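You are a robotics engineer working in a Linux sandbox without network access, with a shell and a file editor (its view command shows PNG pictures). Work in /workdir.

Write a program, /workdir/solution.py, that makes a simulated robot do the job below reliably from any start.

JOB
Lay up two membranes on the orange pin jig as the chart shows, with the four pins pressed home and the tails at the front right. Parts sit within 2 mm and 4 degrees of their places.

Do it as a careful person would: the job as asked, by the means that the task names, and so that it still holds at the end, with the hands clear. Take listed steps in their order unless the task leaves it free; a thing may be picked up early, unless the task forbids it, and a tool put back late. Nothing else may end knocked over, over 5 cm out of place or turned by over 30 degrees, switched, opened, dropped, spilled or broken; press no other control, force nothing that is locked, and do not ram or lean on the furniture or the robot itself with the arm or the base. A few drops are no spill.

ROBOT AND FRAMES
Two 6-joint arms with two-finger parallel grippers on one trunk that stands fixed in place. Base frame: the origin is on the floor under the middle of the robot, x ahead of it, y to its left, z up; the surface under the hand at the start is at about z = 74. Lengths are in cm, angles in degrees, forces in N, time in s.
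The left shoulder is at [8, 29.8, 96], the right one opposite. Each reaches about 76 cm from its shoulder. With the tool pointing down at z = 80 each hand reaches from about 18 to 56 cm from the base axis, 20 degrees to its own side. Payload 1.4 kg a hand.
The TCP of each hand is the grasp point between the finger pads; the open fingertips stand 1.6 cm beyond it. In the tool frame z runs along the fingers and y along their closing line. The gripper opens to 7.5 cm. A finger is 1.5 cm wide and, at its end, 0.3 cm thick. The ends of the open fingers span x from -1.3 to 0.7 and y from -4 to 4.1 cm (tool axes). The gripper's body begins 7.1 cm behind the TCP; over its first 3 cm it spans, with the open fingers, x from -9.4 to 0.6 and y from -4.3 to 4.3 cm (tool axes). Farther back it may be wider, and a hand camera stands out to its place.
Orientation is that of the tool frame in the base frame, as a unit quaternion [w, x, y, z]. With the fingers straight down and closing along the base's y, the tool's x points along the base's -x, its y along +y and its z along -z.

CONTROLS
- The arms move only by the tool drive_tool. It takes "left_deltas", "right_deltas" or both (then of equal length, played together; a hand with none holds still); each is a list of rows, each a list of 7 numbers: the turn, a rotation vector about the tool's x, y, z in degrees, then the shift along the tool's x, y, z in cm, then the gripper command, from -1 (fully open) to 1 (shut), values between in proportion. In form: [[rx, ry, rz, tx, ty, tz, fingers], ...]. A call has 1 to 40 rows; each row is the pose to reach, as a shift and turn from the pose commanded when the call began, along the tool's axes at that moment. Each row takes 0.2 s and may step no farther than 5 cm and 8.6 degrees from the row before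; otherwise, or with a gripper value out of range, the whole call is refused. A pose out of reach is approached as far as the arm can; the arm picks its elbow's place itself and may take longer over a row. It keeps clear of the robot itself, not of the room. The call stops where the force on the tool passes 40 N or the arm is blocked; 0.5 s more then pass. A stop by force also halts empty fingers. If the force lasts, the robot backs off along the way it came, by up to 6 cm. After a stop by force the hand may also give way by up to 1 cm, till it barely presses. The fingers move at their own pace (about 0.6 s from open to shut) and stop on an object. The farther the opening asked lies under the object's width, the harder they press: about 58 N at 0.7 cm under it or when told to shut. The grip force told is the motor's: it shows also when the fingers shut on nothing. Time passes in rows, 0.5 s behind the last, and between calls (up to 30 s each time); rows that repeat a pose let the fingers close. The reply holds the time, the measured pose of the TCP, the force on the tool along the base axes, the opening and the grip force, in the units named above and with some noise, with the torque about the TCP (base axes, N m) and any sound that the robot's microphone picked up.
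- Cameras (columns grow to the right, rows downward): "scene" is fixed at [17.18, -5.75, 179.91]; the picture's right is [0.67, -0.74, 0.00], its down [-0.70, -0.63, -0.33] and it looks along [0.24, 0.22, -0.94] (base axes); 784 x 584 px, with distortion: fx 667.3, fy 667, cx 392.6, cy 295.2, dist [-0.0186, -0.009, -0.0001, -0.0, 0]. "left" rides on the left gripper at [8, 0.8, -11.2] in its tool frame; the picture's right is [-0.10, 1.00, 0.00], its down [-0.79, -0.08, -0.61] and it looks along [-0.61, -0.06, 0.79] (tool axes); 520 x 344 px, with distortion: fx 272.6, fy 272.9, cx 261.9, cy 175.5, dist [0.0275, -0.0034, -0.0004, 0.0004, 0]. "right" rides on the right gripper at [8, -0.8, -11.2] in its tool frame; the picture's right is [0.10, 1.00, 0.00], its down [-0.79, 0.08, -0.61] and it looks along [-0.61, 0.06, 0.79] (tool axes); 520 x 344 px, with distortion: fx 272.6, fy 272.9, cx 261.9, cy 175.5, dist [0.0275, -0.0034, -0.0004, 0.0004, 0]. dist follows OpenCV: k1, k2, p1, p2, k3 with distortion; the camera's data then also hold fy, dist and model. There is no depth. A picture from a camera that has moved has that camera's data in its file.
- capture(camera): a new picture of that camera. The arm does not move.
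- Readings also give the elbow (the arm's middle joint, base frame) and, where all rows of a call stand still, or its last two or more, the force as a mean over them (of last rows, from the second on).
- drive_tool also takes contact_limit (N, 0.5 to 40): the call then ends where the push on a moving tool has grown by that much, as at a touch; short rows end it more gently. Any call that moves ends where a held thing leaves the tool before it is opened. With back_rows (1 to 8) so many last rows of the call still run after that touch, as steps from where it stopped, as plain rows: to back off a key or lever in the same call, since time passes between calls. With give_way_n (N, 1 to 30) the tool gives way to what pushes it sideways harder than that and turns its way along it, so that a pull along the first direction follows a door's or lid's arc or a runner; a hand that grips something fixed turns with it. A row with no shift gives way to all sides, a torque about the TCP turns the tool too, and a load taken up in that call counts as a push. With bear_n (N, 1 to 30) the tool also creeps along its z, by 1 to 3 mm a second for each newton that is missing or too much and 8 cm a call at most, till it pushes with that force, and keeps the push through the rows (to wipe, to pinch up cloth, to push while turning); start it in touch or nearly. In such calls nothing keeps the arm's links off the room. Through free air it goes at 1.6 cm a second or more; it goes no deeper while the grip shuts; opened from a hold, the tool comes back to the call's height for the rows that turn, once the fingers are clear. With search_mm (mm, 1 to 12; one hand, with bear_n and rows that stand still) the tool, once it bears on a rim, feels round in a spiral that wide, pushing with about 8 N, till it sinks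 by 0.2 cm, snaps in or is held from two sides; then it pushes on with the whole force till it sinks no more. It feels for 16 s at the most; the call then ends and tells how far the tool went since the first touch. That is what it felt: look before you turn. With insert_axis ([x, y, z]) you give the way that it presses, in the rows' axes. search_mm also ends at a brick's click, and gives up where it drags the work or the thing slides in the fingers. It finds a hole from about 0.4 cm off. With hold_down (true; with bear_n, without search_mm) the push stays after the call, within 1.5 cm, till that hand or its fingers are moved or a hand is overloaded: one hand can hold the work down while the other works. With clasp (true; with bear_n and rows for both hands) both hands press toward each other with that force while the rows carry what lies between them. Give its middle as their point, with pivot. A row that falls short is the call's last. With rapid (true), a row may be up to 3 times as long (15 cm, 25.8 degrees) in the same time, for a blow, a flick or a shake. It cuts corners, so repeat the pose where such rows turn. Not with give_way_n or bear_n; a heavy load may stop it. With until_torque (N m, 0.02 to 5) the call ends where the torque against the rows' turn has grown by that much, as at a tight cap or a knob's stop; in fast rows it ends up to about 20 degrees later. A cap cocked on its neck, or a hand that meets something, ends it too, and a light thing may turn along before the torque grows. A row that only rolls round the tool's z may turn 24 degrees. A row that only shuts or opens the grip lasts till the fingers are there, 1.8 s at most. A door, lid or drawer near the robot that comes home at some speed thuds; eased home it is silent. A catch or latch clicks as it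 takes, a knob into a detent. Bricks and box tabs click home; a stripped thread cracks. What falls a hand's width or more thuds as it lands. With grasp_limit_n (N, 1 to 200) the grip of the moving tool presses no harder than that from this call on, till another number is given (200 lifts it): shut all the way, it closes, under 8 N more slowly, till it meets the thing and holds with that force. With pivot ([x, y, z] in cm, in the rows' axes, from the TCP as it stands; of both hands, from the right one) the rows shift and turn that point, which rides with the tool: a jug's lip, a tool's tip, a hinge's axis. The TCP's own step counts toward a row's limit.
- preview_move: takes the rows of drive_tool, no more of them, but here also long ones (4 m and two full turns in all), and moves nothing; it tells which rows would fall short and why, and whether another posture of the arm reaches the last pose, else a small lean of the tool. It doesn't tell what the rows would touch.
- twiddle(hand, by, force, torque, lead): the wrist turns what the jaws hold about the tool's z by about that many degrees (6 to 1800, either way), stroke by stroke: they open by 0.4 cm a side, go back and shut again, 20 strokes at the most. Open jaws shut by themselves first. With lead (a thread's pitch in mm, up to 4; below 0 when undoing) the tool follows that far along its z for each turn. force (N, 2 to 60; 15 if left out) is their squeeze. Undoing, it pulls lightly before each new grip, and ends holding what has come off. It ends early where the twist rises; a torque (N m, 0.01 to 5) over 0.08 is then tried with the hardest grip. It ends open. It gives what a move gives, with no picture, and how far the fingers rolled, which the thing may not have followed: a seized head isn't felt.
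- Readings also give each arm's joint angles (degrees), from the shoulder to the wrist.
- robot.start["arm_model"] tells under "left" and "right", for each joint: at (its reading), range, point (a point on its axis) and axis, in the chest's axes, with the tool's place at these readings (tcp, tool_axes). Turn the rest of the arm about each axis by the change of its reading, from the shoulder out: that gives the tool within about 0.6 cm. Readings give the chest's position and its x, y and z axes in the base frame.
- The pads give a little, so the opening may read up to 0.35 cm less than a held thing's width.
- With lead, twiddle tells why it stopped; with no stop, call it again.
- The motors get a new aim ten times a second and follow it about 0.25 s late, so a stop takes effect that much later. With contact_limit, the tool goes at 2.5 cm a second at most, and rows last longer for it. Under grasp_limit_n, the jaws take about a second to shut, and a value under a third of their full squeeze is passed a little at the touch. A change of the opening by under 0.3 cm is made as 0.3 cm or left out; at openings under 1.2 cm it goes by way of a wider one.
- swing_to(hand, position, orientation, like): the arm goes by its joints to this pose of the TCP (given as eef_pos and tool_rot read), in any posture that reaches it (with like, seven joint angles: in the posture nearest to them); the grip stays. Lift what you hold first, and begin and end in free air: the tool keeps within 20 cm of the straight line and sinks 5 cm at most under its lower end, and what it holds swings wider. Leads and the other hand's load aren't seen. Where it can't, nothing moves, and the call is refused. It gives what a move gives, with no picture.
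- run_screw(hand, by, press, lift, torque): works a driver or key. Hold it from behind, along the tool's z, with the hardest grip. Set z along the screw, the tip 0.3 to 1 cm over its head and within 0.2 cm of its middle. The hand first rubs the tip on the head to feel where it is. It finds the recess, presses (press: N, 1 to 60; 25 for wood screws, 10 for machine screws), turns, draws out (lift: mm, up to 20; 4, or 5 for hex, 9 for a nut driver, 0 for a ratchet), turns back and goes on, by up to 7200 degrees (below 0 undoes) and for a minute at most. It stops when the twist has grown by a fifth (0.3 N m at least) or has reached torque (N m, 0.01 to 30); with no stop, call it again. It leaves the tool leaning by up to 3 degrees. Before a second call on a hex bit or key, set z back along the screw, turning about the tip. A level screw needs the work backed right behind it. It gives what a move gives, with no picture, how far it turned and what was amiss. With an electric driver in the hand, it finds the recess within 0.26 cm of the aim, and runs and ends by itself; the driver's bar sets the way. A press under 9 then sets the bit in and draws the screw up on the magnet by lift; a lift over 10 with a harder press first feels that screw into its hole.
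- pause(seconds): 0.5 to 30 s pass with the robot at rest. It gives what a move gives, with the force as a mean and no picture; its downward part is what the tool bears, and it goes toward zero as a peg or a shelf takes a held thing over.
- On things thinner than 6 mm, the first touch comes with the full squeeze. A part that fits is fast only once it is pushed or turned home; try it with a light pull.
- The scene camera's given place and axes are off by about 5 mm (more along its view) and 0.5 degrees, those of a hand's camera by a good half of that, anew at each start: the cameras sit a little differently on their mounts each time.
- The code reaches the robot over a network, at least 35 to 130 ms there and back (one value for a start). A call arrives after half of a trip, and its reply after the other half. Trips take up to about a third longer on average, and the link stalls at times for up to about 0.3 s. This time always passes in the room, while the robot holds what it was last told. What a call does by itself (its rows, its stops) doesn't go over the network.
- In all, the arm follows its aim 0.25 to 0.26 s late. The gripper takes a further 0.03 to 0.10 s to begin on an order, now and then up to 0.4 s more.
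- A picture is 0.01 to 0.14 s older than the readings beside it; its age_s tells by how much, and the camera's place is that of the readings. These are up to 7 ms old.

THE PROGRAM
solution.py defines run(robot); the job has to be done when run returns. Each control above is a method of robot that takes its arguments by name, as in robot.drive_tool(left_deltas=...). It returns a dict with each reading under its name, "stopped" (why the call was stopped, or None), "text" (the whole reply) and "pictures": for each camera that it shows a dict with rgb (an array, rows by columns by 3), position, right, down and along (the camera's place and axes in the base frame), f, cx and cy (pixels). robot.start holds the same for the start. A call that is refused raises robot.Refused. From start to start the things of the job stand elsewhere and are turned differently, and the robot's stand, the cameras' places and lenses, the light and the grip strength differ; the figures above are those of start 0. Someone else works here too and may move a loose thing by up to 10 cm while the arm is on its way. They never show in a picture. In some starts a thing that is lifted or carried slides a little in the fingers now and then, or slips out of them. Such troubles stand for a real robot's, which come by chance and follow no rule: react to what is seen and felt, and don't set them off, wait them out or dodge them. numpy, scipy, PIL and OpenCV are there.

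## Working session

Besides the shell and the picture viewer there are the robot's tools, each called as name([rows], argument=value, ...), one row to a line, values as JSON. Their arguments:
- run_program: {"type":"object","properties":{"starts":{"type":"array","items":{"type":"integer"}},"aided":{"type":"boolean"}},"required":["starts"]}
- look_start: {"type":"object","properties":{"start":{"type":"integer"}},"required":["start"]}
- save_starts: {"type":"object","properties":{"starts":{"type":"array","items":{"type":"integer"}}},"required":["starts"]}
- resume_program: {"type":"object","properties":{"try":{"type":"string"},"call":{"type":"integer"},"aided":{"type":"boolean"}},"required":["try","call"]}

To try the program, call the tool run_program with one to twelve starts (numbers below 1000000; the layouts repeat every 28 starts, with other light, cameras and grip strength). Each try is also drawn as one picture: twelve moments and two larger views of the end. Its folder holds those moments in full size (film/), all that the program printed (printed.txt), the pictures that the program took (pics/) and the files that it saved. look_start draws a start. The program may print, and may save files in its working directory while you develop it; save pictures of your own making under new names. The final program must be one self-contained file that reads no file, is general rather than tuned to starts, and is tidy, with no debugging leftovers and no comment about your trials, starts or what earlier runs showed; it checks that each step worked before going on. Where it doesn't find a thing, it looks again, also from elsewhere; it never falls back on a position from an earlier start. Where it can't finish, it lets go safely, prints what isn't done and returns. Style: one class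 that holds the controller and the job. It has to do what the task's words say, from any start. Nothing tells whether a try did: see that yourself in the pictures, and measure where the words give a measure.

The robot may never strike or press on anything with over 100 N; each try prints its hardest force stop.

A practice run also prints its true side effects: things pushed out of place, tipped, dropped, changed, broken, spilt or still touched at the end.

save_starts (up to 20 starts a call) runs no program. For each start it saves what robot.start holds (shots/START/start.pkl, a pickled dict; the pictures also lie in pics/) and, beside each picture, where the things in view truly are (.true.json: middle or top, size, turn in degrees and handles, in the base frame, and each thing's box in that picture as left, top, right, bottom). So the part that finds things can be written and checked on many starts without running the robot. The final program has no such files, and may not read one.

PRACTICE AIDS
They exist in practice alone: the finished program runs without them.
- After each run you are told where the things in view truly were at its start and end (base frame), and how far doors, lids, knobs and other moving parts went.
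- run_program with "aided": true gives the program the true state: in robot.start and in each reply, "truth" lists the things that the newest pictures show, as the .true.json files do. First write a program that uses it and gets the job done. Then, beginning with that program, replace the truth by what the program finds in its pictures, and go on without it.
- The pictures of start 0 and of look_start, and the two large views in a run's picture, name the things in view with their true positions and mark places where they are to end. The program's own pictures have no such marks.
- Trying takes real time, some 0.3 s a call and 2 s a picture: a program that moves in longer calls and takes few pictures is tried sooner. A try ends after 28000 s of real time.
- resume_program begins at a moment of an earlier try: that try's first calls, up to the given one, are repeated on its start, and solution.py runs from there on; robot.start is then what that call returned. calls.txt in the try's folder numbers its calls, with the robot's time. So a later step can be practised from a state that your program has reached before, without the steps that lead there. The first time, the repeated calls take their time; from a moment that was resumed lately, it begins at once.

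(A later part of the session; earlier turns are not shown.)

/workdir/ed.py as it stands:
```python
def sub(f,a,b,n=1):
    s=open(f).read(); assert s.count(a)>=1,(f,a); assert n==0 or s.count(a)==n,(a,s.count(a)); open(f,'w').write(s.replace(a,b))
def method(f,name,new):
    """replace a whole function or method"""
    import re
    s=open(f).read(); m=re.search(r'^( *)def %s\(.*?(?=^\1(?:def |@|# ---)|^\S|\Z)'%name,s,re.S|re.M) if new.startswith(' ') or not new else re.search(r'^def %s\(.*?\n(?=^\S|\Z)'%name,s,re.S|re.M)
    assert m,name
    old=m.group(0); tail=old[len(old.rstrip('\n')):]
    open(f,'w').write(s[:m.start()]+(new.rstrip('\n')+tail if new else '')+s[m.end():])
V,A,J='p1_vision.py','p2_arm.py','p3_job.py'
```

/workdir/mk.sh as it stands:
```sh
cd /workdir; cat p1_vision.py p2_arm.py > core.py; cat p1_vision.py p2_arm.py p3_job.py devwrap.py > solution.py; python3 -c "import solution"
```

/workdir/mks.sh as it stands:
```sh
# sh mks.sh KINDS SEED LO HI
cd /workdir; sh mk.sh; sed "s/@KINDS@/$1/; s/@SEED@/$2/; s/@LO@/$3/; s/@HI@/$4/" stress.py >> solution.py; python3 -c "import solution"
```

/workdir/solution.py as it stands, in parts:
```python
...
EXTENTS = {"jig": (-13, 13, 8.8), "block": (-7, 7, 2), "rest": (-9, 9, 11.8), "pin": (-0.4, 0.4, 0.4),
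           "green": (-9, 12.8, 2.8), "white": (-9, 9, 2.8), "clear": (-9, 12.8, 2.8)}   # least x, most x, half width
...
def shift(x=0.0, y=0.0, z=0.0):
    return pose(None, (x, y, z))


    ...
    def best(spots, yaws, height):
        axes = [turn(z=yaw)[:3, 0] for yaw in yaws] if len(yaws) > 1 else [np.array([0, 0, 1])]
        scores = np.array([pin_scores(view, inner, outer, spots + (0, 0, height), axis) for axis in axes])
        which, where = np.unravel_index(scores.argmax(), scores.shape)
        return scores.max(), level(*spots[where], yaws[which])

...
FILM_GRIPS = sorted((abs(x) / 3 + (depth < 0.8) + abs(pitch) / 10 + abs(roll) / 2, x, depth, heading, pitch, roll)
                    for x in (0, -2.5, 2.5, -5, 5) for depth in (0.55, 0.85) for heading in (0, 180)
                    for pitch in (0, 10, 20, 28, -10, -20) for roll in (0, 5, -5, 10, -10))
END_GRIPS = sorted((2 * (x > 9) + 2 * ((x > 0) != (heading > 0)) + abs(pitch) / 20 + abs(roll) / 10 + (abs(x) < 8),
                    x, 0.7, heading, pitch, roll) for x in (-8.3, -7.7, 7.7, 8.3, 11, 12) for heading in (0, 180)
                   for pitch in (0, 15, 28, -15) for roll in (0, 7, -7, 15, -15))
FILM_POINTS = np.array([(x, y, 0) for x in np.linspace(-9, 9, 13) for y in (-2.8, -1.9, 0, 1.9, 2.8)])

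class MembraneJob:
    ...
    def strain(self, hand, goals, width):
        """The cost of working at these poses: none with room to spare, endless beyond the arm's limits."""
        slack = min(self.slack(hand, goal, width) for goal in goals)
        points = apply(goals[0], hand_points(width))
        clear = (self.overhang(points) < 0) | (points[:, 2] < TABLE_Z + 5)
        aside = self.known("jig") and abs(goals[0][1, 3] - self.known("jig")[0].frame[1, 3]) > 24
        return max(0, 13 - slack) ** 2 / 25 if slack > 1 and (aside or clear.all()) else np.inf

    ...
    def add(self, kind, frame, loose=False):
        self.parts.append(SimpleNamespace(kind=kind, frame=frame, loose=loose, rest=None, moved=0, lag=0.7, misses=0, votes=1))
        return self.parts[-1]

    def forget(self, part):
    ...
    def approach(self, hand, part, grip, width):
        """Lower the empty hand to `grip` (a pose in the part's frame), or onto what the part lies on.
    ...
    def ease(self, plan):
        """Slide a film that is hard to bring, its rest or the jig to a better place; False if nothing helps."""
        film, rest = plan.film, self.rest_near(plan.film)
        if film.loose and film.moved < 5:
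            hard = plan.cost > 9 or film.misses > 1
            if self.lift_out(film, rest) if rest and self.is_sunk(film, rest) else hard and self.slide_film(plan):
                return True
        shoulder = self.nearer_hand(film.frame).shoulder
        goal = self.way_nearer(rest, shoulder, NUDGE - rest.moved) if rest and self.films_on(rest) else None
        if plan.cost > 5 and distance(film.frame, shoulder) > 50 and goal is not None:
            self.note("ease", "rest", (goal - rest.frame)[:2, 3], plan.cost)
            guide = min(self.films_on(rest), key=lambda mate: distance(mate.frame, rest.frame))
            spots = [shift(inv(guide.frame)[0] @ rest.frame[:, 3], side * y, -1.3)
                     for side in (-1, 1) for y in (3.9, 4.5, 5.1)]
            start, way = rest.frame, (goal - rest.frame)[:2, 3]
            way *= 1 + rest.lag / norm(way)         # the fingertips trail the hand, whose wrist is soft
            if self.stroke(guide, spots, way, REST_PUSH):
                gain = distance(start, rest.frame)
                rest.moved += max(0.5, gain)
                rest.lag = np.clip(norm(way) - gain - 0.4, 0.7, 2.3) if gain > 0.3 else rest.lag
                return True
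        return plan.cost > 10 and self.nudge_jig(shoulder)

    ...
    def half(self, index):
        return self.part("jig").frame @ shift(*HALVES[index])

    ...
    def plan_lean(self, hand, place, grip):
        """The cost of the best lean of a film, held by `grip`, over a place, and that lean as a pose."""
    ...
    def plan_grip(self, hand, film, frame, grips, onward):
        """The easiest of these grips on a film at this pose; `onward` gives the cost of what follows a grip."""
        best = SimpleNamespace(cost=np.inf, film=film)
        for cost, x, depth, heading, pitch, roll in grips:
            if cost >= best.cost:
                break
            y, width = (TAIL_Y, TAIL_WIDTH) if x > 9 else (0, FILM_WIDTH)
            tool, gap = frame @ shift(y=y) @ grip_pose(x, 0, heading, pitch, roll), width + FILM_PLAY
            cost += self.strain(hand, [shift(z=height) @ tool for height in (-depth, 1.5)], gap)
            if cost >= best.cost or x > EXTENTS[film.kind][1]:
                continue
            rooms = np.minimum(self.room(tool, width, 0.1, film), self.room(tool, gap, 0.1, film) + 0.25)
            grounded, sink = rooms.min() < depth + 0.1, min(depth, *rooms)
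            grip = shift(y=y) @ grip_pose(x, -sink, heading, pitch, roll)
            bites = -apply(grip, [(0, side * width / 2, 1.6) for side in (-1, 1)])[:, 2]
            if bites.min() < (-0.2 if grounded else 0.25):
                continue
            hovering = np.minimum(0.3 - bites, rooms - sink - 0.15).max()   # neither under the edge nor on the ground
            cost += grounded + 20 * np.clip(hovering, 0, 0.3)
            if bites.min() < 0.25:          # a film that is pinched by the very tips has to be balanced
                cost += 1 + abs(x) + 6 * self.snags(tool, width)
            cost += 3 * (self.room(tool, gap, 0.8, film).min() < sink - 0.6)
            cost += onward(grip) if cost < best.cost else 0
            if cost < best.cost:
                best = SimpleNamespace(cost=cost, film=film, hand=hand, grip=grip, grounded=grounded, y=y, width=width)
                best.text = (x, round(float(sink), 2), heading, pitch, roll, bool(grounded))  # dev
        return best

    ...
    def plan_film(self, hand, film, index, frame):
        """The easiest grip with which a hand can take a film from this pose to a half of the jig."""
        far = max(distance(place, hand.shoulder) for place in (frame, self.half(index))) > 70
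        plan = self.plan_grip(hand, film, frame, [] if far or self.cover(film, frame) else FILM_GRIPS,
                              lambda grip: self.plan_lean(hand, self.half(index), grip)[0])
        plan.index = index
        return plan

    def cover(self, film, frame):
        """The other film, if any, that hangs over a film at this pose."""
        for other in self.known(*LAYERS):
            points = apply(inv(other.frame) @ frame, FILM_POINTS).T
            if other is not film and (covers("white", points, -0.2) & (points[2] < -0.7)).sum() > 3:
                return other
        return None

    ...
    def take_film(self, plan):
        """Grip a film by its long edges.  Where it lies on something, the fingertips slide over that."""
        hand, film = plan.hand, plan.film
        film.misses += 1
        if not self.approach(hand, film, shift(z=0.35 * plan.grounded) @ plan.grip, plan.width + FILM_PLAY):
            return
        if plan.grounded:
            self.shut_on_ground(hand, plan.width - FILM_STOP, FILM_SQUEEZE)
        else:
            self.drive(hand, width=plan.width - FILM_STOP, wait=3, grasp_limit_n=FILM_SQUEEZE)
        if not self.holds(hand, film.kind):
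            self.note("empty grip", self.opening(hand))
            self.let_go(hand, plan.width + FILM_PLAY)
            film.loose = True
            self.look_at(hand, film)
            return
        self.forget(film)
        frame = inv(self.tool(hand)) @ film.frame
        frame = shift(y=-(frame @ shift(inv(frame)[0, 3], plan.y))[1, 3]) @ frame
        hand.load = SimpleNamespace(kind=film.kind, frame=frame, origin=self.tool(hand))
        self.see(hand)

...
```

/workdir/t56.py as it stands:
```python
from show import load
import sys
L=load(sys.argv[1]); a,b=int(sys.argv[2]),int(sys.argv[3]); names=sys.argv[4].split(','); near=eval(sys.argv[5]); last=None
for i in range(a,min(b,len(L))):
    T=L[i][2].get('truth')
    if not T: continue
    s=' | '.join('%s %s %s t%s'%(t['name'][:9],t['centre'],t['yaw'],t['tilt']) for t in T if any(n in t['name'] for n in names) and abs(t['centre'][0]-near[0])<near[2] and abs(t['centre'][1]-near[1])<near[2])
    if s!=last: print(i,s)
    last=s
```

run_program(starts=[22,24,12,17], aided=true)

```text
start 22: the program ran to its end; ended at 1065 s after 621 calls; force stops 0; side effects: none; picture: runs/053_start22/film.png
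truly, at the start (base frame, cm): pin jig middle [48.5, 4.0, 74.6], turned -90.0 degrees; clear keypad film middle [41.3, 36.0, 76.0], turned -114.0 degrees; green keypad film middle [49.5, 32.3, 76.0], turned -114.0 degrees; white spacer film middle [58.5, 30.4, 76.0], turned -114.0 degrees; white spacer film middle [40.1, -22.3, 76.0], turned -121.0 degrees; clear keypad film middle [46.8, -28.5, 76.0], turned -121.0 degrees; green keypad film middle [54.6, -33.1, 76.0], turned -121.0 degrees; register pin middle [31.6, 5.0, 75.7], turned -73.0 degrees; register pin middle [32.6, 1.7, 75.7], turned -73.0 degrees; register pin middle [33.7, -1.5, 75.7], turned -73.0 degrees; register pin middle [34.7, -4.8, 75.7], turned -73.0 degrees; pin block middle [33.1, 0.1, 74.6], turned -73.0 degrees; film rest middle [47.8, -26.8, 75.0], turned -121.0 degrees; film rest middle [50.3, 34.1, 75.0], turned -114.0 degrees
truly, at the end (base frame, cm): pin jig middle [49.9, -2.1, 74.6], turned -85.0 degrees; clear keypad film middle [54.2, -2.4, 75.4], turned -85.0 degrees; green keypad film middle [54.1, -2.4, 75.2], turned -85.0 degrees; white spacer film middle [45.6, -1.2, 75.3], turned -85.0 degrees; white spacer film middle [54.0, -0.5, 75.3], turned -85.0 degrees; clear keypad film middle [45.8, -3.2, 75.4], turned -85.0 degrees; green keypad film middle [45.8, -3.2, 75.2], turned -85.0 degrees; register pin middle [54.6, 7.5, 75.7], turned -101.0 degrees; register pin middle [46.2, 6.7, 75.7], turned -105.0 degrees; register pin middle [47.6, -9.0, 75.7], turned -51.0 degrees; register pin middle [56.0, -8.3, 75.7], turned -70.0 degrees; film rest middle [47.0, 34.2, 75.0], turned -115.0 degrees; film rest middle [47.6, -27.3, 75.0], turned -119.0 degrees

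start 24: the program ran to its end; ended at 599 s after 393 calls; force stops 0; side effects: none; picture: runs/053_start24/film.png
truly, at the start (base frame, cm): pin jig middle [45.8, 7.0, 74.6], turned -90.0 degrees; clear keypad film middle [31.0, 33.7, 76.0], turned -88.0 degrees; green keypad film middle [40.0, 34.0, 76.0], turned -88.0 degrees; white spacer film middle [49.0, 36.2, 76.0], turned -88.0 degrees; white spacer film middle [37.3, -19.0, 76.0], turned -114.0 degrees; clear keypad film middle [44.7, -24.5, 76.0], turned -114.0 degrees; green keypad film middle [52.9, -28.2, 76.0], turned -114.0 degrees; register pin middle [30.8, 8.1, 75.7], turned -85.0 degrees; register pin middle [31.1, 4.7, 75.7], turned -85.0 degrees; register pin middle [31.4, 1.4, 75.7], turned -85.0 degrees; register pin middle [31.6, -2.0, 75.7], turned -85.0 degrees; pin block middle [31.2, 3.0, 74.6], turned -85.0 degrees; film rest middle [45.5, -22.7, 75.0], turned -114.0 degrees; film rest middle [40.0, 35.9, 75.0], turned -88.0 degrees; lay-up chart middle [68.8, 13.6, 87.3], turned -83.0 degrees
truly, at the end (base frame, cm): pin jig middle [45.6, 7.6, 74.6], turned -89.0 degrees; clear keypad film middle [49.8, 7.0, 75.4], turned -89.0 degrees; green keypad film middle [49.7, 6.9, 75.2], turned -89.0 degrees; white spacer film middle [49.7, 8.9, 75.3], turned -89.0 degrees; white spacer film middle [41.4, 8.7, 75.3], turned -89.0 degrees; clear keypad film middle [41.3, 6.8, 75.4], turned -89.0 degrees; green keypad film middle [41.4, 6.8, 75.2], turned -89.0 degrees; register pin middle [50.9, 16.8, 75.7], turned -107.0 degrees; register pin middle [51.1, 1.0, 75.7], turned -73.0 degrees; register pin middle [42.5, 16.6, 75.7], turned -100.0 degrees;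 register pin middle [42.8, 0.8, 75.7], turned -114.0 degrees; film rest middle [40.0, 35.9, 75.0], turned -88.0 degrees; film rest middle [45.5, -22.7, 75.0], turned -114.0 degrees

start 12: the program ran to its end; ended at 506 s after 334 calls; force stops 0; side effects: none; picture: runs/053_start12/film.png
truly, at the start (base frame, cm): pin jig middle [48.5, 4.0, 74.6], turned -90.0 degrees; clear keypad film middle [32.8, 30.9, 76.0], turned -91.0 degrees; green keypad film middle [41.8, 30.8, 76.0], turned -91.0 degrees; white spacer film middle [50.8, 32.6, 76.0], turned -91.0 degrees; white spacer film middle [34.7, -25.1, 76.0], turned -100.0 degrees; clear keypad film middle [43.3, -28.5, 76.0], turned -100.0 degrees; green keypad film middle [52.1, -30.1, 76.0], turned -100.0 degrees; register pin middle [31.5, 7.1, 75.7], turned -94.0 degrees; register pin middle [31.3, 3.7, 75.7], turned -94.0 degrees; register pin middle [31.1, 0.3, 75.7], turned -94.0 degrees; register pin middle [30.9, -3.1, 75.7], turned -94.0 degrees; film rest middle [43.6, -26.7, 75.0], turned -100.0 degrees; pin block middle [31.2, 2.0, 74.6], turned -94.0 degrees; film rest middle [41.8, 32.7, 75.0], turned -91.0 degrees; lay-up chart middle [71.3, 14.8, 87.3], turned -87.0 degrees
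truly, at the end (base frame, cm): pin jig middle [48.5, 4.0, 74.6], turned -90.0 degrees; clear keypad film middle [52.7, 3.3, 75.4], turned -90.0 degrees; green keypad film middle [52.7, 3.3, 75.2], turned -90.0 degrees; white spacer film middle [52.8, 5.2, 75.3], turned -90.0 degrees; white spacer film middle [44.3, 5.1, 75.3], turned -90.0 degrees; clear keypad film middle [44.4, 3.3, 75.4], turned -90.0 degrees; green keypad film middle [44.3, 3.2, 75.2], turned -90.0 degrees; register pin middle [54.0, 13.1, 75.7], turned -101.0 degrees; register pin middle [54.0, -2.7, 75.7], turned -82.0 degrees; register pin middle [45.6, 13.1, 75.7], turned -111.0 degrees; register pin middle [45.6, -2.7, 75.7], turned -63.0 degrees; film rest middle [41.8, 32.7, 75.0], turned -91.0 degrees; film rest middle [43.6, -26.7, 75.0], turned -100.0 degrees

start 17: the program ran to its end; ended at 1162 s after 592 calls; force stops 0; side effects: none; picture: runs/053_start17/film.png
truly, at the start (base frame, cm): pin jig middle [48.5, 4.0, 74.6], turned -90.0 degrees; clear keypad film middle [39.3, 31.9, 76.0], turned -86.0 degrees; green keypad film middle [48.2, 32.5, 76.0], turned -86.0 degrees; white spacer film middle [57.1, 35.1, 76.0], turned -86.0 degrees; white spacer film middle [32.7, -19.5, 76.0], turned -91.0 degrees; clear keypad film middle [41.6, -21.5, 76.0], turned -91.0 degrees; green keypad film middle [50.6, -21.6, 76.0], turned -91.0 degrees; register pin middle [31.5, 10.7, 75.7], turned -87.0 degrees; register pin middle [31.7, 7.3, 75.7], turned -87.0 degrees; register pin middle [31.9, 3.9, 75.7], turned -87.0 degrees; register pin middle [32.1, 0.5, 75.7], turned -87.0 degrees; pin block middle [31.8, 5.6, 74.6], turned -87.0 degrees;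 film rest middle [41.7, -19.6, 75.0], turned -91.0 degrees; film rest middle [48.1, 34.4, 75.0], turned -86.0 degrees
truly, at the end (base frame, cm): pin jig middle [43.8, 10.5, 74.6], turned -89.0 degrees; clear keypad film middle [39.3, 31.9, 76.0], turned -86.0 degrees; green keypad film middle [48.1, 9.9, 75.4], turned -89.0 degrees; white spacer film middle [39.6, 11.6, 75.3], turned -89.0 degrees; white spacer film middle [43.4, 7.2, 76.3], turned -88.0 degrees; clear keypad film middle [41.6, -21.5, 76.0], turned -91.0 degrees; green keypad film middle [39.6, 9.7, 75.2], turned -89.0 degrees; register pin middle [41.0, 3.7, 75.7], turned -62.0 degrees; register pin middle [49.5, 3.9, 75.7], turned -69.0 degrees; register pin middle [49.1, 19.7, 75.7], turned -96.0 degrees; door lever middle [8.9, 72.2, 102.1], turned to -0.0 degrees (shut 0.0, open 40.0); film rest middle [48.1, 34.4, 75.0], turned -86.0 degrees; film rest middle [41.7, -19.6, 75.0], turned -91.0 degrees
truly, parts that move: door lever turns from 0 (shut) to 40 (open) degrees: -0 at the start, -0 to -0 on the way, -0 at the end
Not finished: a white film could not be laid
```

```bash
cd /workdir && python3 chk.py 53; grep -n "slipped\|empty\|film plan\|slide\|dropped\|laid\|failed\|pull\|ease\|haul\|lift out" runs/053_start17/out.txt | cut -c1-150 | head -120
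```

```text
053_start12 332 cpu 73 pecks 4 plans 10 119:dropped-green 120:slipped-green 158:dropped-green 159:slipped-green 200:dropped-white 201:slipped-white 217:dropped-white 218:slipped-white 257:dropped-clear 258:slipped-clear 328:dropped-clear 329:slipped-clear
053_start17 590 cpu 251 pecks 7 plans 35 150:dropped-green 172:dropped-green 173:slipped-green 214:dropped-white 215:slipped-white 259:dropped-white 260:slipped-white 263:slide 279:slide 291:slide 304:slide 315:slide 326:ease-jig 377:empty 393:empty 409:empty 425:empty 441:empty 458:empty 498:mf Not finished: a white film could not be laid
053_start22 619 cpu 277 pecks 8 plans 18 143:dropped-green 144:slipped-green 193:dropped-green 194:slipped-green 197:notlaid 199:notlaid 201:notlaid 203:slide 218:slide 229:slide 240:slide 260:empty 267:notlaid 269:notlaid 271:notlaid 281:empty 288:notlaid 290:notlaid 292:notlaid 294:slide 314:empty 321:notlaid 323:notlaid 325:notlaid 337:slipped-green 340:notlaid 342:notlaid 344:notlaid 356:empty 363:notlaid
053_start24 391 cpu 100 pecks 4 plans 13 121:dropped-green 122:slipped-green 151:dropped-green 152:slipped-green 170:dropped-white 171:slipped-white 182:empty 197:empty 203:slide 252:dropped-white 253:slipped-white 271:slipped-white 307:dropped-clear 308:slipped-clear 311:notlaid 313:notlaid 315:notlaid 362:dropped-clear 363:slipped-clear
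90:124 film plan green left 1 (0, 0.85, 180, -10, 0, False) False 1.8
112:150 dropped green [52.62  5.01 76.51]
117:157 laid green fit 0.98 [ 0.07 -0.1  -0.08] 1.74 None 
118:157 film plan green right 0 (0, 0.85, 180, 20, 0, False) False 2.4
125:172 dropped green [47.51 -6.8  79.76]
126:173 slipped green 0.0 [47.48 -7.31 80.32]
129:176 film plan green right 0 (2.5, 0.48, 180, 28, 0, True) True 4.6
151:201 laid green fit 0.92 [ 0.09 -0.14 -0.07] 1.72 None 
152:201 film plan white left 0 (0, 0.85, 0, 0, 0, False) False 1.1
158:214 dropped white [53.35 25.98 80.08]
159:215 slipped white 0.0 [53.37 26.18 80.62]
162:218 film plan white left 0 (0, 0.85, 0, 0, 0, True) True 1.0
182:243 laid white fit 0.97 [ 0.03 -0.06 -0.01] inf None 
183:243 film plan white left 1 (0, 0.85, 0, 28, 0, False) False 3.5
191:259 dropped white [47.11 -2.72 80.1 ]
192:260 slipped white 0.0 [47.11 -2.01 80.69]
195:263 slide [-1.99  2.24] 5.8003816697555965 19.02146623723815 0
205:273 film plan white left 1 (0, 0.85, 0, 28, 0, False) True 3.3
210:279 slide [0.42 6.99] 2.2759063999313773 18.822296158038604 1
222:291 pull [-0.3   2.28 -0.03] 0.3
223:291 slide [0.28 6.99] 4.357034681383672 inf 0
237:304 pull [-0.69  1.16  0.08] 0.6
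238:304 slide [0.15 7.  ] 4.397878889956486 inf 0
250:315 pull [-0.6   1.47 -0.03] 0.9
251:315 slide [-0.01  7.  ] 3.662252714173198 14.723407839536113 0
263:326 pull [-0.62  0.96 -0.01] 0.8
264:326 ease jig [-3.04  3.04]
265:326 haul [-3.04  3.04] -0
272:338 haul [-5.43  1.07] -1
280:351 pull [-4.84 -0.15  0.  ] 1.3
281:351 haul [1.34 2.64] -2
289:362 pull [0.36 2.04 0.  ] -1.4
290:362 haul [0.53 0.85] 0
291:362 film plan white left 1 (-2.5, 0.4, 180, 0, 10, True) True 14.6
296:368 film plan white left 1 (0, 0.06, 180, -10, 5, True) True 6.2
304:377 empty grip 4.54
309:384 film plan white left 1 (0, 0.05, 180, -10, 5, True) True 6.5
317:393 empty grip 4.58
322:400 film plan white left 1 (0, 0.06, 180, -10, 5, True) True 6.4
330:409 empty grip 4.62
335:416 film plan white left 1 (0, 0.07, 180, -10, 5, True) True 6.5
343:425 empty grip 4.6
348:432 film plan white left 1 (0, 0.06, 180, -10, 5, True) True 6.3
356:441 empty grip 4.6
361:449 film plan white left 1 (0, 0.06, 180, -10, 5, True) True 6.5
369:458 empty grip 4.49
374:466 film plan white left 1 (0, 0.1, 180, -10, 5, True) True 6.4
379:472 film plan white left 1 (0, 0.07, 180, -10, 5, True) True 6.2
384:478 film plan white left 1 (0, 0.13, 180, -10, 5, True) True 6.2
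389:484 film plan white left 1 (0, 0.15, 180, -10, 5, True) True 6.3
394:490 film plan white left 1 (0, 0.11, 180, -10, 5, True) True 6.3
399:496 film plan white left 1 (0, 0.16, 180, 0, 5, True) True 7.1
401:498 measure failed left white (np.float64(0.32978723404255317), np.int64(31))
406:501 film plan white left 1 (0, 0.08, 180, -10, 5, True) True 6.3
411:506 film plan white left 1 (0, 0.05, 180, -10, 5, True) True 6.5
416:512 film plan white left 1 (0, 0.12, 180, -10, 5, True) True 6.3
421:518 film plan white left 1 (0, 0.06, 180, -10, 5, True) True 6.5
426:524 film plan white left 1 (0, 0.11, 180, -10, 5, True) True 6.2
431:530 film plan white left 1 (0, 0.09, 180, -10, 5, True) True 6.3
436:536 film plan white left 1 (0, 0.12, 180, -10, 5, True) True 6.2
441:542 film plan white left 1 (0, 0.09, 180, -10, 5, True) True 6.2
446:548 film plan white left 1 (0, 0.1, 180, -10, 5, True) True 6.2
451:554 film plan white left 1 (0, 0.1, 180, -10, 5, True) True 6.3
456:560 film plan white left 1 (0, 0.08, 180, -10, 5, True) True 6.2
461:566 film plan white left 1 (0, 0.15, 180, -10, 5, True) True 6.3
466:572 film plan white left 1 (0, 0.11, 180, -10, 5, True) True 6.2
471:578 film plan white left 1 (0, 0.1, 180, -10, 5, True) True 6.1
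476:584 film plan white left 1 (0, 0.09, 180, -10, 5, True) True 6.3
481:Not finished: a white film could not be laid
```

View /workdir/runs/053_start17/film.png

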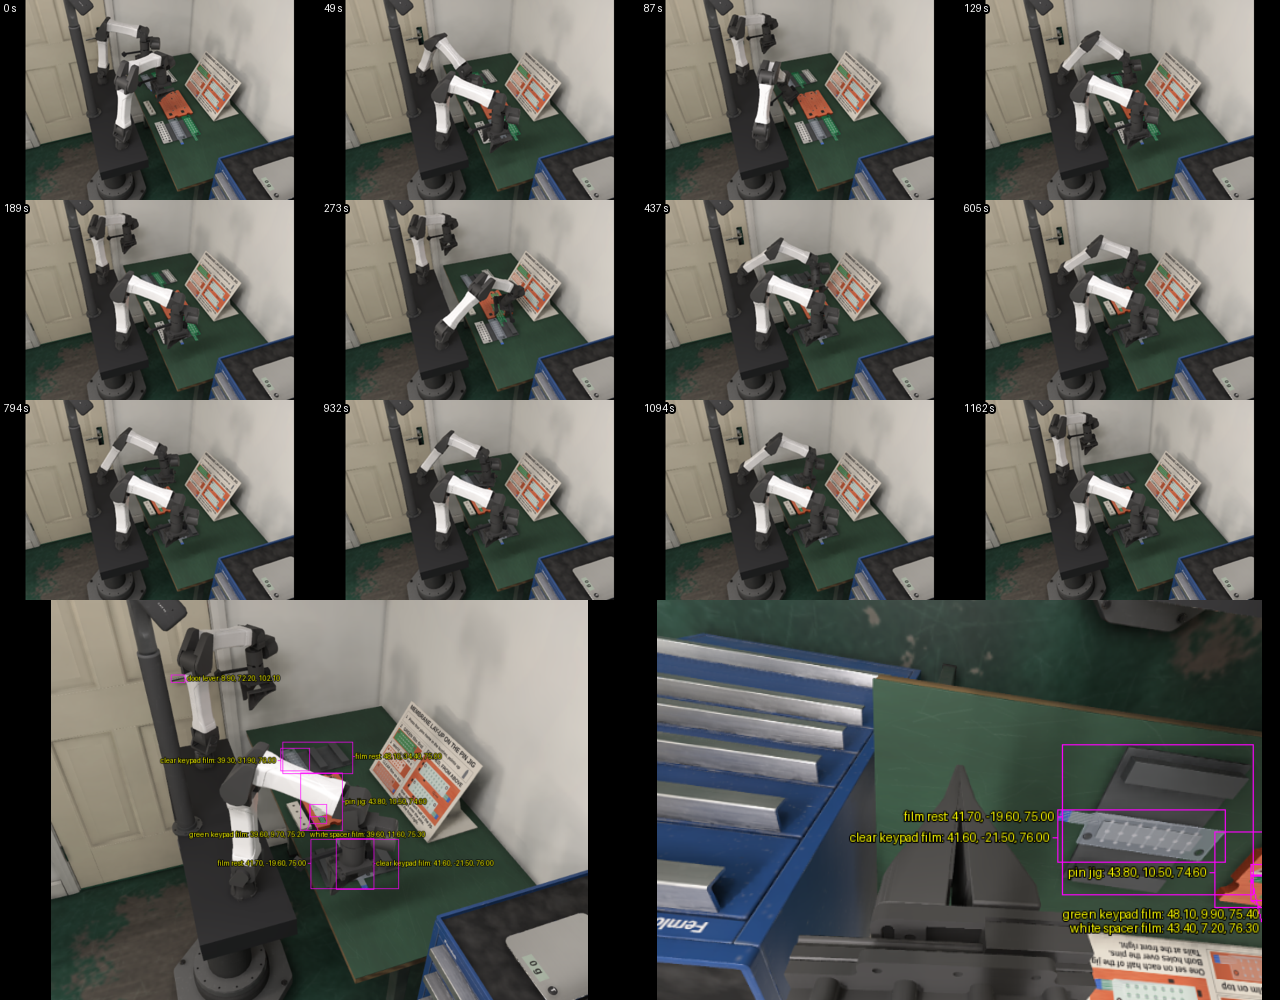

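```bash
cd /workdir && awk '($1>=362 && $1<=384) || ($1>=462 && $1<=480)' runs/053_start17/out.txt | cut -c1-170; python3 t56.py 53_17 255 480 "white" "(45,3,9)" | cut -c1-200 | head -40; python3 show.py 53_17 3 1 263 368 374 384 468 470
```

```text
362 measure right jig fit 0.97 n 408 [1.   0.   0.83 0.98] tilt 0.1 d [ 0.    0.   -0.17] moved [-2.05  0.33  0.  ] -1.4 at [44.37 10.38 75.2 ] -92
362 pull [0.36 2.04 0.  ] -1.4
362 haul [0.53 0.85] 0
362 film plan white left 1 (-2.5, 0.4, 180, 0, 10, True) True 14.6
366 measure left jig fit 0.93 n 429 [1.   0.   0.77 0.94] tilt 1.9 d [0.   0.   0.23] moved [-0.21 -0.69  0.  ] -0.1 at [43.69 10.62 75.2 ] -92
366 measure left white fit 0.98 n 94 [1.   0.96 1.   0.  ] tilt 25.1 d [0. 0. 0.] moved [-3.77 -3.54 -1.63] -3.3 at [42.44  7.4  76.54] -92
368 measure left jig fit 0.97 n 416 [0.98 0.   0.8  0.98] tilt 1.9 d [ 0.    0.   -0.19] moved [0.29 0.44 0.  ] 0.4 at [44.12 10.31 75.2 ] -92
368 measure left white fit 0.98 n 162 [0.94 0.99 1.   0.  ] tilt 24.5 d [0. 0. 0.] moved [0.29 0.5  0.07] 0.5 at [42.91  7.1  76.4 ] -92
368 film plan white left 1 (0, 0.06, 180, -10, 5, True) True 6.2
371 measure left jig fit 0.95 n 423 [1.   0.   0.86 0.96] tilt 1.8 d [0.   0.   0.24] moved [-0.21 -0.45  0.  ] -0.2 at [43.67 10.54 75.2 ] -92
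371 measure left white fit 0.98 n 110 [1.   0.97 1.   0.  ] tilt 23.0 d [0. 0. 0.] moved [-0.23 -0.47 -0.24] -0.0 at [42.39  7.34 76.38] -92
373 measure left jig fit 0.93 n 326 [1.   0.   0.7  0.95] tilt 0.2 d [ 0.    0.   -0.02] moved [ 0.07 -0.09  0.  ] -0.0 at [43.57 10.48 75.2 ] -92
373 measure left white fit 0.99 n 106 [1.   0.98 1.   0.  ] tilt 24.0 d [0. 0. 0.] moved [ 0.07 -0.1   0.01] -0.1 at [42.31  7.27 76.43] -92
375 measure left jig fit 0.93 n 249 [1.   0.   0.6  0.93] tilt 0.1 d [0.   0.   0.03] moved [-0.01 -0.02  0.  ] 0.0 at [43.55 10.49 75.2 ] -92
375 measure left white fit 0.99 n 107 [1.   0.98 1.   0.  ] tilt 24.2 d [0. 0. 0.] moved [-0.01 -0.02  0.01] -0.0 at [42.3   7.28 76.45] -92
375 approached 2 0.01 0.04 [ 0.47  0.19 -0.34] False [-4.2, -0.6, 3.3]
377 empty grip 4.54
383 measure left jig fit 0.97 n 411 [0.99 0.   0.79 0.98] tilt 1.8 d [ 0.    0.   -0.24] moved [0.12 0.57 0.  ] 0.3 at [44.11 10.35 75.2 ] -92
383 measure left white fit 0.98 n 166 [0.94 0.99 1.   0.  ] tilt 24.6 d [0. 0. 0.] moved [0.11 0.62 0.21] 0.4 at [42.94  7.14 76.39] -91
384 measure left jig fit 0.97 n 413 [0.99 0.   0.79 0.98] tilt 0.1 d [ 0.  0. -0.] moved [0.02 0.01 0.  ] 0.0 at [44.12 10.33 75.2 ] -91
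384 measure left white fit 0.97 n 164 [0.94 0.99 0.97 0.  ] tilt 24.6 d [0. 0. 0.] moved [ 0.01 -0.    0.01] 0.0 at [42.94  7.13 76.39] -91
384 film plan white left 1 (0, 0.05, 180, -10, 5, True) True 6.5
464 measure left jig fit 0.79 n 331 [0.98 0.   0.85 0.74] tilt 2.1 d [ 0.    0.   -0.26] moved [0.09 0.51 0.  ] 0.4 at [44.16 10.3  75.2 ] -91
464 measure left white fit 0.98 n 169 [0.96 0.99 1.   0.  ] tilt 22.3 d [0. 0. 0.] moved [0.15 0.89 0.28] 0.5 at [43.65  6.97 76.26] -91
466 measure left jig fit 0.78 n 289 [0.98 0.   0.85 0.72] tilt 0.2 d [ 0.   -0.    0.02] moved [-0.07  0.06  0.  ] -0.0 at [44.22 10.37 75.2 ] -91
466 measure left white fit 0.98 n 165 [0.98 0.97 1.   0.  ] tilt 21.9 d [0. 0. 0.] moved [-0.07  0.08 -0.01] -0.3 at [43.71  7.04 76.22] -91
466 film plan white left 1 (0, 0.1, 180, -10, 5, True) True 6.4
469 measure left jig fit 0.88 n 390 [0.66 0.   0.84 0.93] tilt 1.5 d [0.  0.  0.1] moved [-0.21 -0.52  0.  ] -0.2 at [43.71 10.6  75.2 ] -91
469 measure left white fit 0.82 n 76 [0.5  0.95 0.   0.  ] tilt 21.8 d [0. 0. 0.] moved [ 3.55 -0.52 -0.35] -180.0 at [43.03  3.5  76.12] 89
472 measure left jig fit 0.83 n 253 [0.97 0.   0.   0.79] tilt 0.5 d [ 0.    0.   -0.42] moved [0.07 1.16 0.  ] -0.5 at [44.87 10.5  75.2 ] -92
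472 measure left white fit 0.98 n 149 [0.98 0.98 1.   0.  ] tilt 20.5 d [0. 0. 0.] moved [ 3.61 -1.05  0.4 ] 180.0 at [44.23  7.08 76.1 ] -91
472 film plan white left 1 (0, 0.07, 180, -10, 5, True) True 6.2
475 measure left jig fit 0.88 n 396 [0.66 0.   0.84 0.92] tilt 0.8 d [ 0.   -0.    0.32] moved [-0.07 -1.12  0.  ] 0.5 at [43.75 10.6  75.2 ] -91
475 measure left white fit 0.71 n 78 [0.52 0.95 0.06 0.  ] tilt 21.9 d [0. 0. 0.] moved [ 3.6  -1.   -0.36] 0.1 at [43.08  3.5  76.1 ] -91
478 measure left jig fit 0.84 n 251 [0.99 0.   0.   0.8 ] tilt 0.8 d [-0.    0.   -0.38] moved [-0.03  1.17  0.  ] -0.6 at [44.93 10.6  75.2 ] -92
478 measure left white fit 0.98 n 146 [0.95 0.99 1.   0.  ] tilt 20.4 d [0. 0. 0.] moved [-3.7   1.05  0.39] 0.2 at [44.28  7.18 76.07] -91
478 film plan white left 1 (0, 0.13, 180, -10, 5, True) True 6.2
255 white spa [44.3, 5.2, 75.3] -90.0 t0
258 white spa [44.3, 5.2, 75.3] -90.0 t0 | white spa [47.0, -2.3, 79.9] -89.0 t2
259 white spa [44.3, 5.2, 75.3] -90.0 t0 | white spa [47.3, -2.2, 76.5] -91.0 t26
272 white spa [44.3, 5.2, 75.3] -90.0 t0 | white spa [47.5, -2.2, 76.9] -88.0 t11
274 white spa [44.3, 5.2, 75.3] -90.0 t0 | white spa [47.4, -2.2, 76.5] -90.0 t25
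286 white spa [44.3, 5.2, 75.3] -90.0 t0 | white spa [47.4, -2.2, 76.4] -90.0 t25
288 white spa [44.3, 5.2, 75.3] -90.0 t0 | white spa [47.6, -2.2, 76.9] -87.0 t11
289 white spa [44.2, 7.4, 75.3] -90.0 t0 | white spa [47.4, 0.0, 76.4] -90.0 t25
290 white spa [44.2, 7.5, 75.3] -90.0 t0 | white spa [47.4, 0.1, 76.4] -90.0 t25
299 white spa [44.2, 7.5, 75.3] -90.0 t0 | white spa [47.4, 0.1, 76.4] -89.0 t25
302 white spa [44.2, 7.8, 75.3] -89.0 t0 | white spa [47.2, 1.1, 76.5] -89.0 t27
303 white spa [44.2, 7.8, 75.3] -89.0 t0 | white spa [47.1, 1.3, 76.5] -88.0 t27
312 white spa [44.2, 7.8, 75.3] -89.0 t0 | white spa [47.1, 1.2, 76.5] -88.0 t27
313 white spa [44.0, 8.5, 75.3] -89.0 t0 | white spa [47.0, 2.7, 76.5] -87.0 t26
314 white spa [44.0, 8.6, 75.3] -89.0 t0 | white spa [46.9, 2.8, 76.5] -87.0 t26
324 white spa [43.8, 9.4, 75.3] -89.0 t0 | white spa [46.7, 3.8, 76.5] -86.0 t26
325 white spa [43.7, 9.5, 75.3] -89.0 t0 | white spa [46.7, 3.9, 76.5] -86.0 t26
349 white spa [40.0, 9.4, 75.3] -89.0 t0 | white spa [43.1, 3.8, 76.4] -86.0 t25
350 white spa [39.0, 9.4, 75.3] -88.0 t0 | white spa [42.2, 3.9, 76.4] -85.0 t25
360 white spa [39.4, 11.5, 75.3] -89.0 t0 | white spa [42.6, 7.1, 76.4] -89.0 t25
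361 white spa [39.5, 11.6, 75.3] -89.0 t0 | white spa [42.6, 7.2, 76.4] -89.0 t25
377 white spa [39.5, 11.6, 75.3] -89.0 t0 | white spa [42.7, 7.3, 76.5] -89.0 t27
378 white spa [39.5, 11.6, 75.3] -89.0 t0 | white spa [42.7, 7.3, 76.4] -89.0 t25
393 white spa [39.5, 11.6, 75.3] -89.0 t0 | white spa [42.7, 7.2, 76.4] -89.0 t25
406 white spa [39.5, 11.6, 75.3] -89.0 t0 | white spa [42.7, 7.2, 76.4] -88.0 t25
409 white spa [39.5, 11.6, 75.3] -89.0 t0 | white spa [42.8, 7.2, 76.4] -89.0 t26
410 white spa [39.5, 11.6, 75.3] -89.0 t0 | white spa [42.7, 7.2, 76.4] -88.0 t25
425 white spa [39.6, 11.6, 75.3] -89.0 t0 | white spa [42.8, 7.2, 76.5] -89.0 t26
426 white spa [39.6, 11.6, 75.3] -89.0 t0 | white spa [42.8, 7.2, 76.4] -89.0 t25
441 white spa [39.6, 11.6, 75.3] -89.0 t0 | white spa [43.1, 7.2, 76.4] -89.0 t24
442 white spa [39.6, 11.6, 75.3] -89.0 t0 | white spa [43.1, 7.2, 76.3] -89.0 t23
458 white spa [39.6, 11.6, 75.3] -89.0 t0 | white spa [43.5, 7.2, 76.3] -88.0 t22
459 white spa [39.6, 11.6, 75.3] -89.0 t0 | white spa [43.5, 7.1, 76.3] -88.0 t22
460 white spa [39.6, 11.6, 75.3] -89.0 t0 | white spa [43.4, 7.2, 76.3] -88.0 t22
```

View /workdir/pics/a.png

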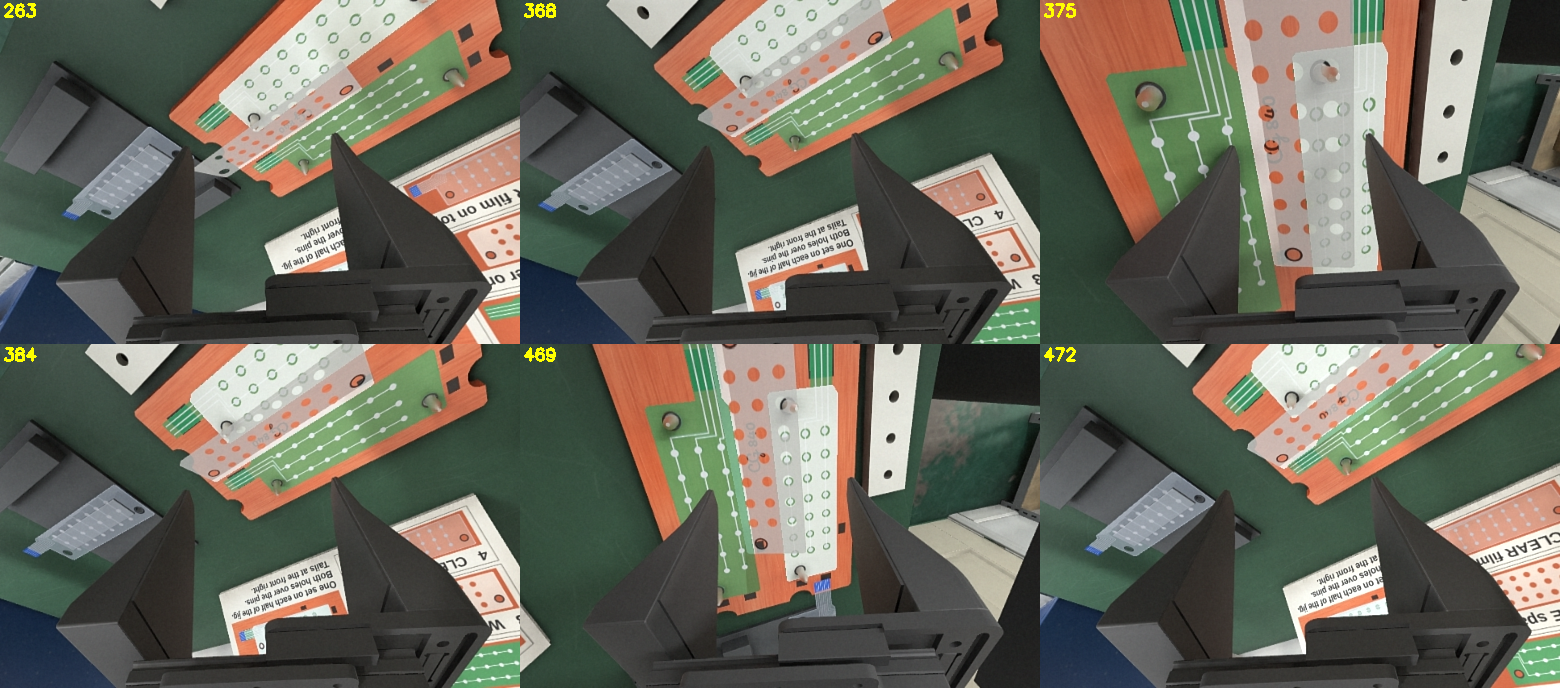

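```bash
cd /workdir && cat > e2.py <<'E'
from ed import *
sub(J, '''FILM_POINTS = np.array(''', '''LOOSE_GRIPS = sorted(FILM_GRIPS + [(cost + 4, x, *rest) for cost, x, *rest in END_GRIPS if cost < 2 and x < 9])
FILM_POINTS = np.array(''')
sub(J, '''        self.parts.append(SimpleNamespace(kind=kind, frame=frame, loose=loose, rest=None, moved=0, lag=0.7, misses=0, votes=1))
''', '''        self.parts.append(SimpleNamespace(kind=kind, frame=frame, loose=loose, rest=None, moved=0, lag=0.7,
                                          misses=0, tried=[], votes=1))
''')
sub(J, '''            cost += self.strain(hand, [shift(z=height) @ tool for height in (-depth, 1.5)], gap)
            if cost >= best.cost or x > EXTENTS''', '''            cost += self.strain(hand, [shift(z=height) @ tool for height in (-depth, 1.5)], gap)
            cost += 2 * max(0, film.tried.count(x) - 1)
            if cost >= best.cost or x > EXTENTS''')
sub(J, '''                best = SimpleNamespace(cost=cost, film=film, hand=hand, grip=grip, grounded=grounded, y=y, width=width)
''', '''                best = SimpleNamespace(cost=cost, film=film, hand=hand, grip=grip, grounded=grounded,
                                       x=x, y=y, width=width)
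''')
sub(J, '''        plan = self.plan_grip(hand, film, frame, [] if far or self.cover(film, frame) else FILM_GRIPS,
                              lambda grip: self.plan_lean(hand, self.half(index), grip)[0])
''', '''        grips = [] if far or self.cover(film, frame) else LOOSE_GRIPS if film.loose else FILM_GRIPS
        plan = self.plan_grip(hand, film, frame, grips, lambda grip: self.plan_lean(hand, self.half(index), grip)[0])
''')
sub(J, '''        film.misses += 1
        if not self.approach(hand, film, shift(z=0.35''', '''        film.misses += 1
        film.tried.append(plan.x)
        if not self.approach(hand, film, shift(z=0.35''')
sub(J, '''            hard = plan.cost > 9 or film.misses > 1
''', '''            hard = film.moved < 3 and (plan.cost > 9 or film.misses > 1)
''')
E
python3 e2.py && sh mks.sh LAYERS 11 2 22 && python3 -c "
import solution as s
print(len(s.FILM_GRIPS), len(s.LOOSE_GRIPS), [g for g in s.LOOSE_GRIPS if abs(g[1])>6][:6])"
```

```text
600 634 [(4.0, -8.3, 0.7, 0, 0, 0), (4.0, 8.3, 0.7, 180, 0, 0), (4.7, -8.3, 0.7, 0, 0, -7), (4.7, -8.3, 0.7, 0, 0, 7), (4.7, 8.3, 0.7, 180, 0, -7), (4.7, 8.3, 0.7, 180, 0, 7)]
```

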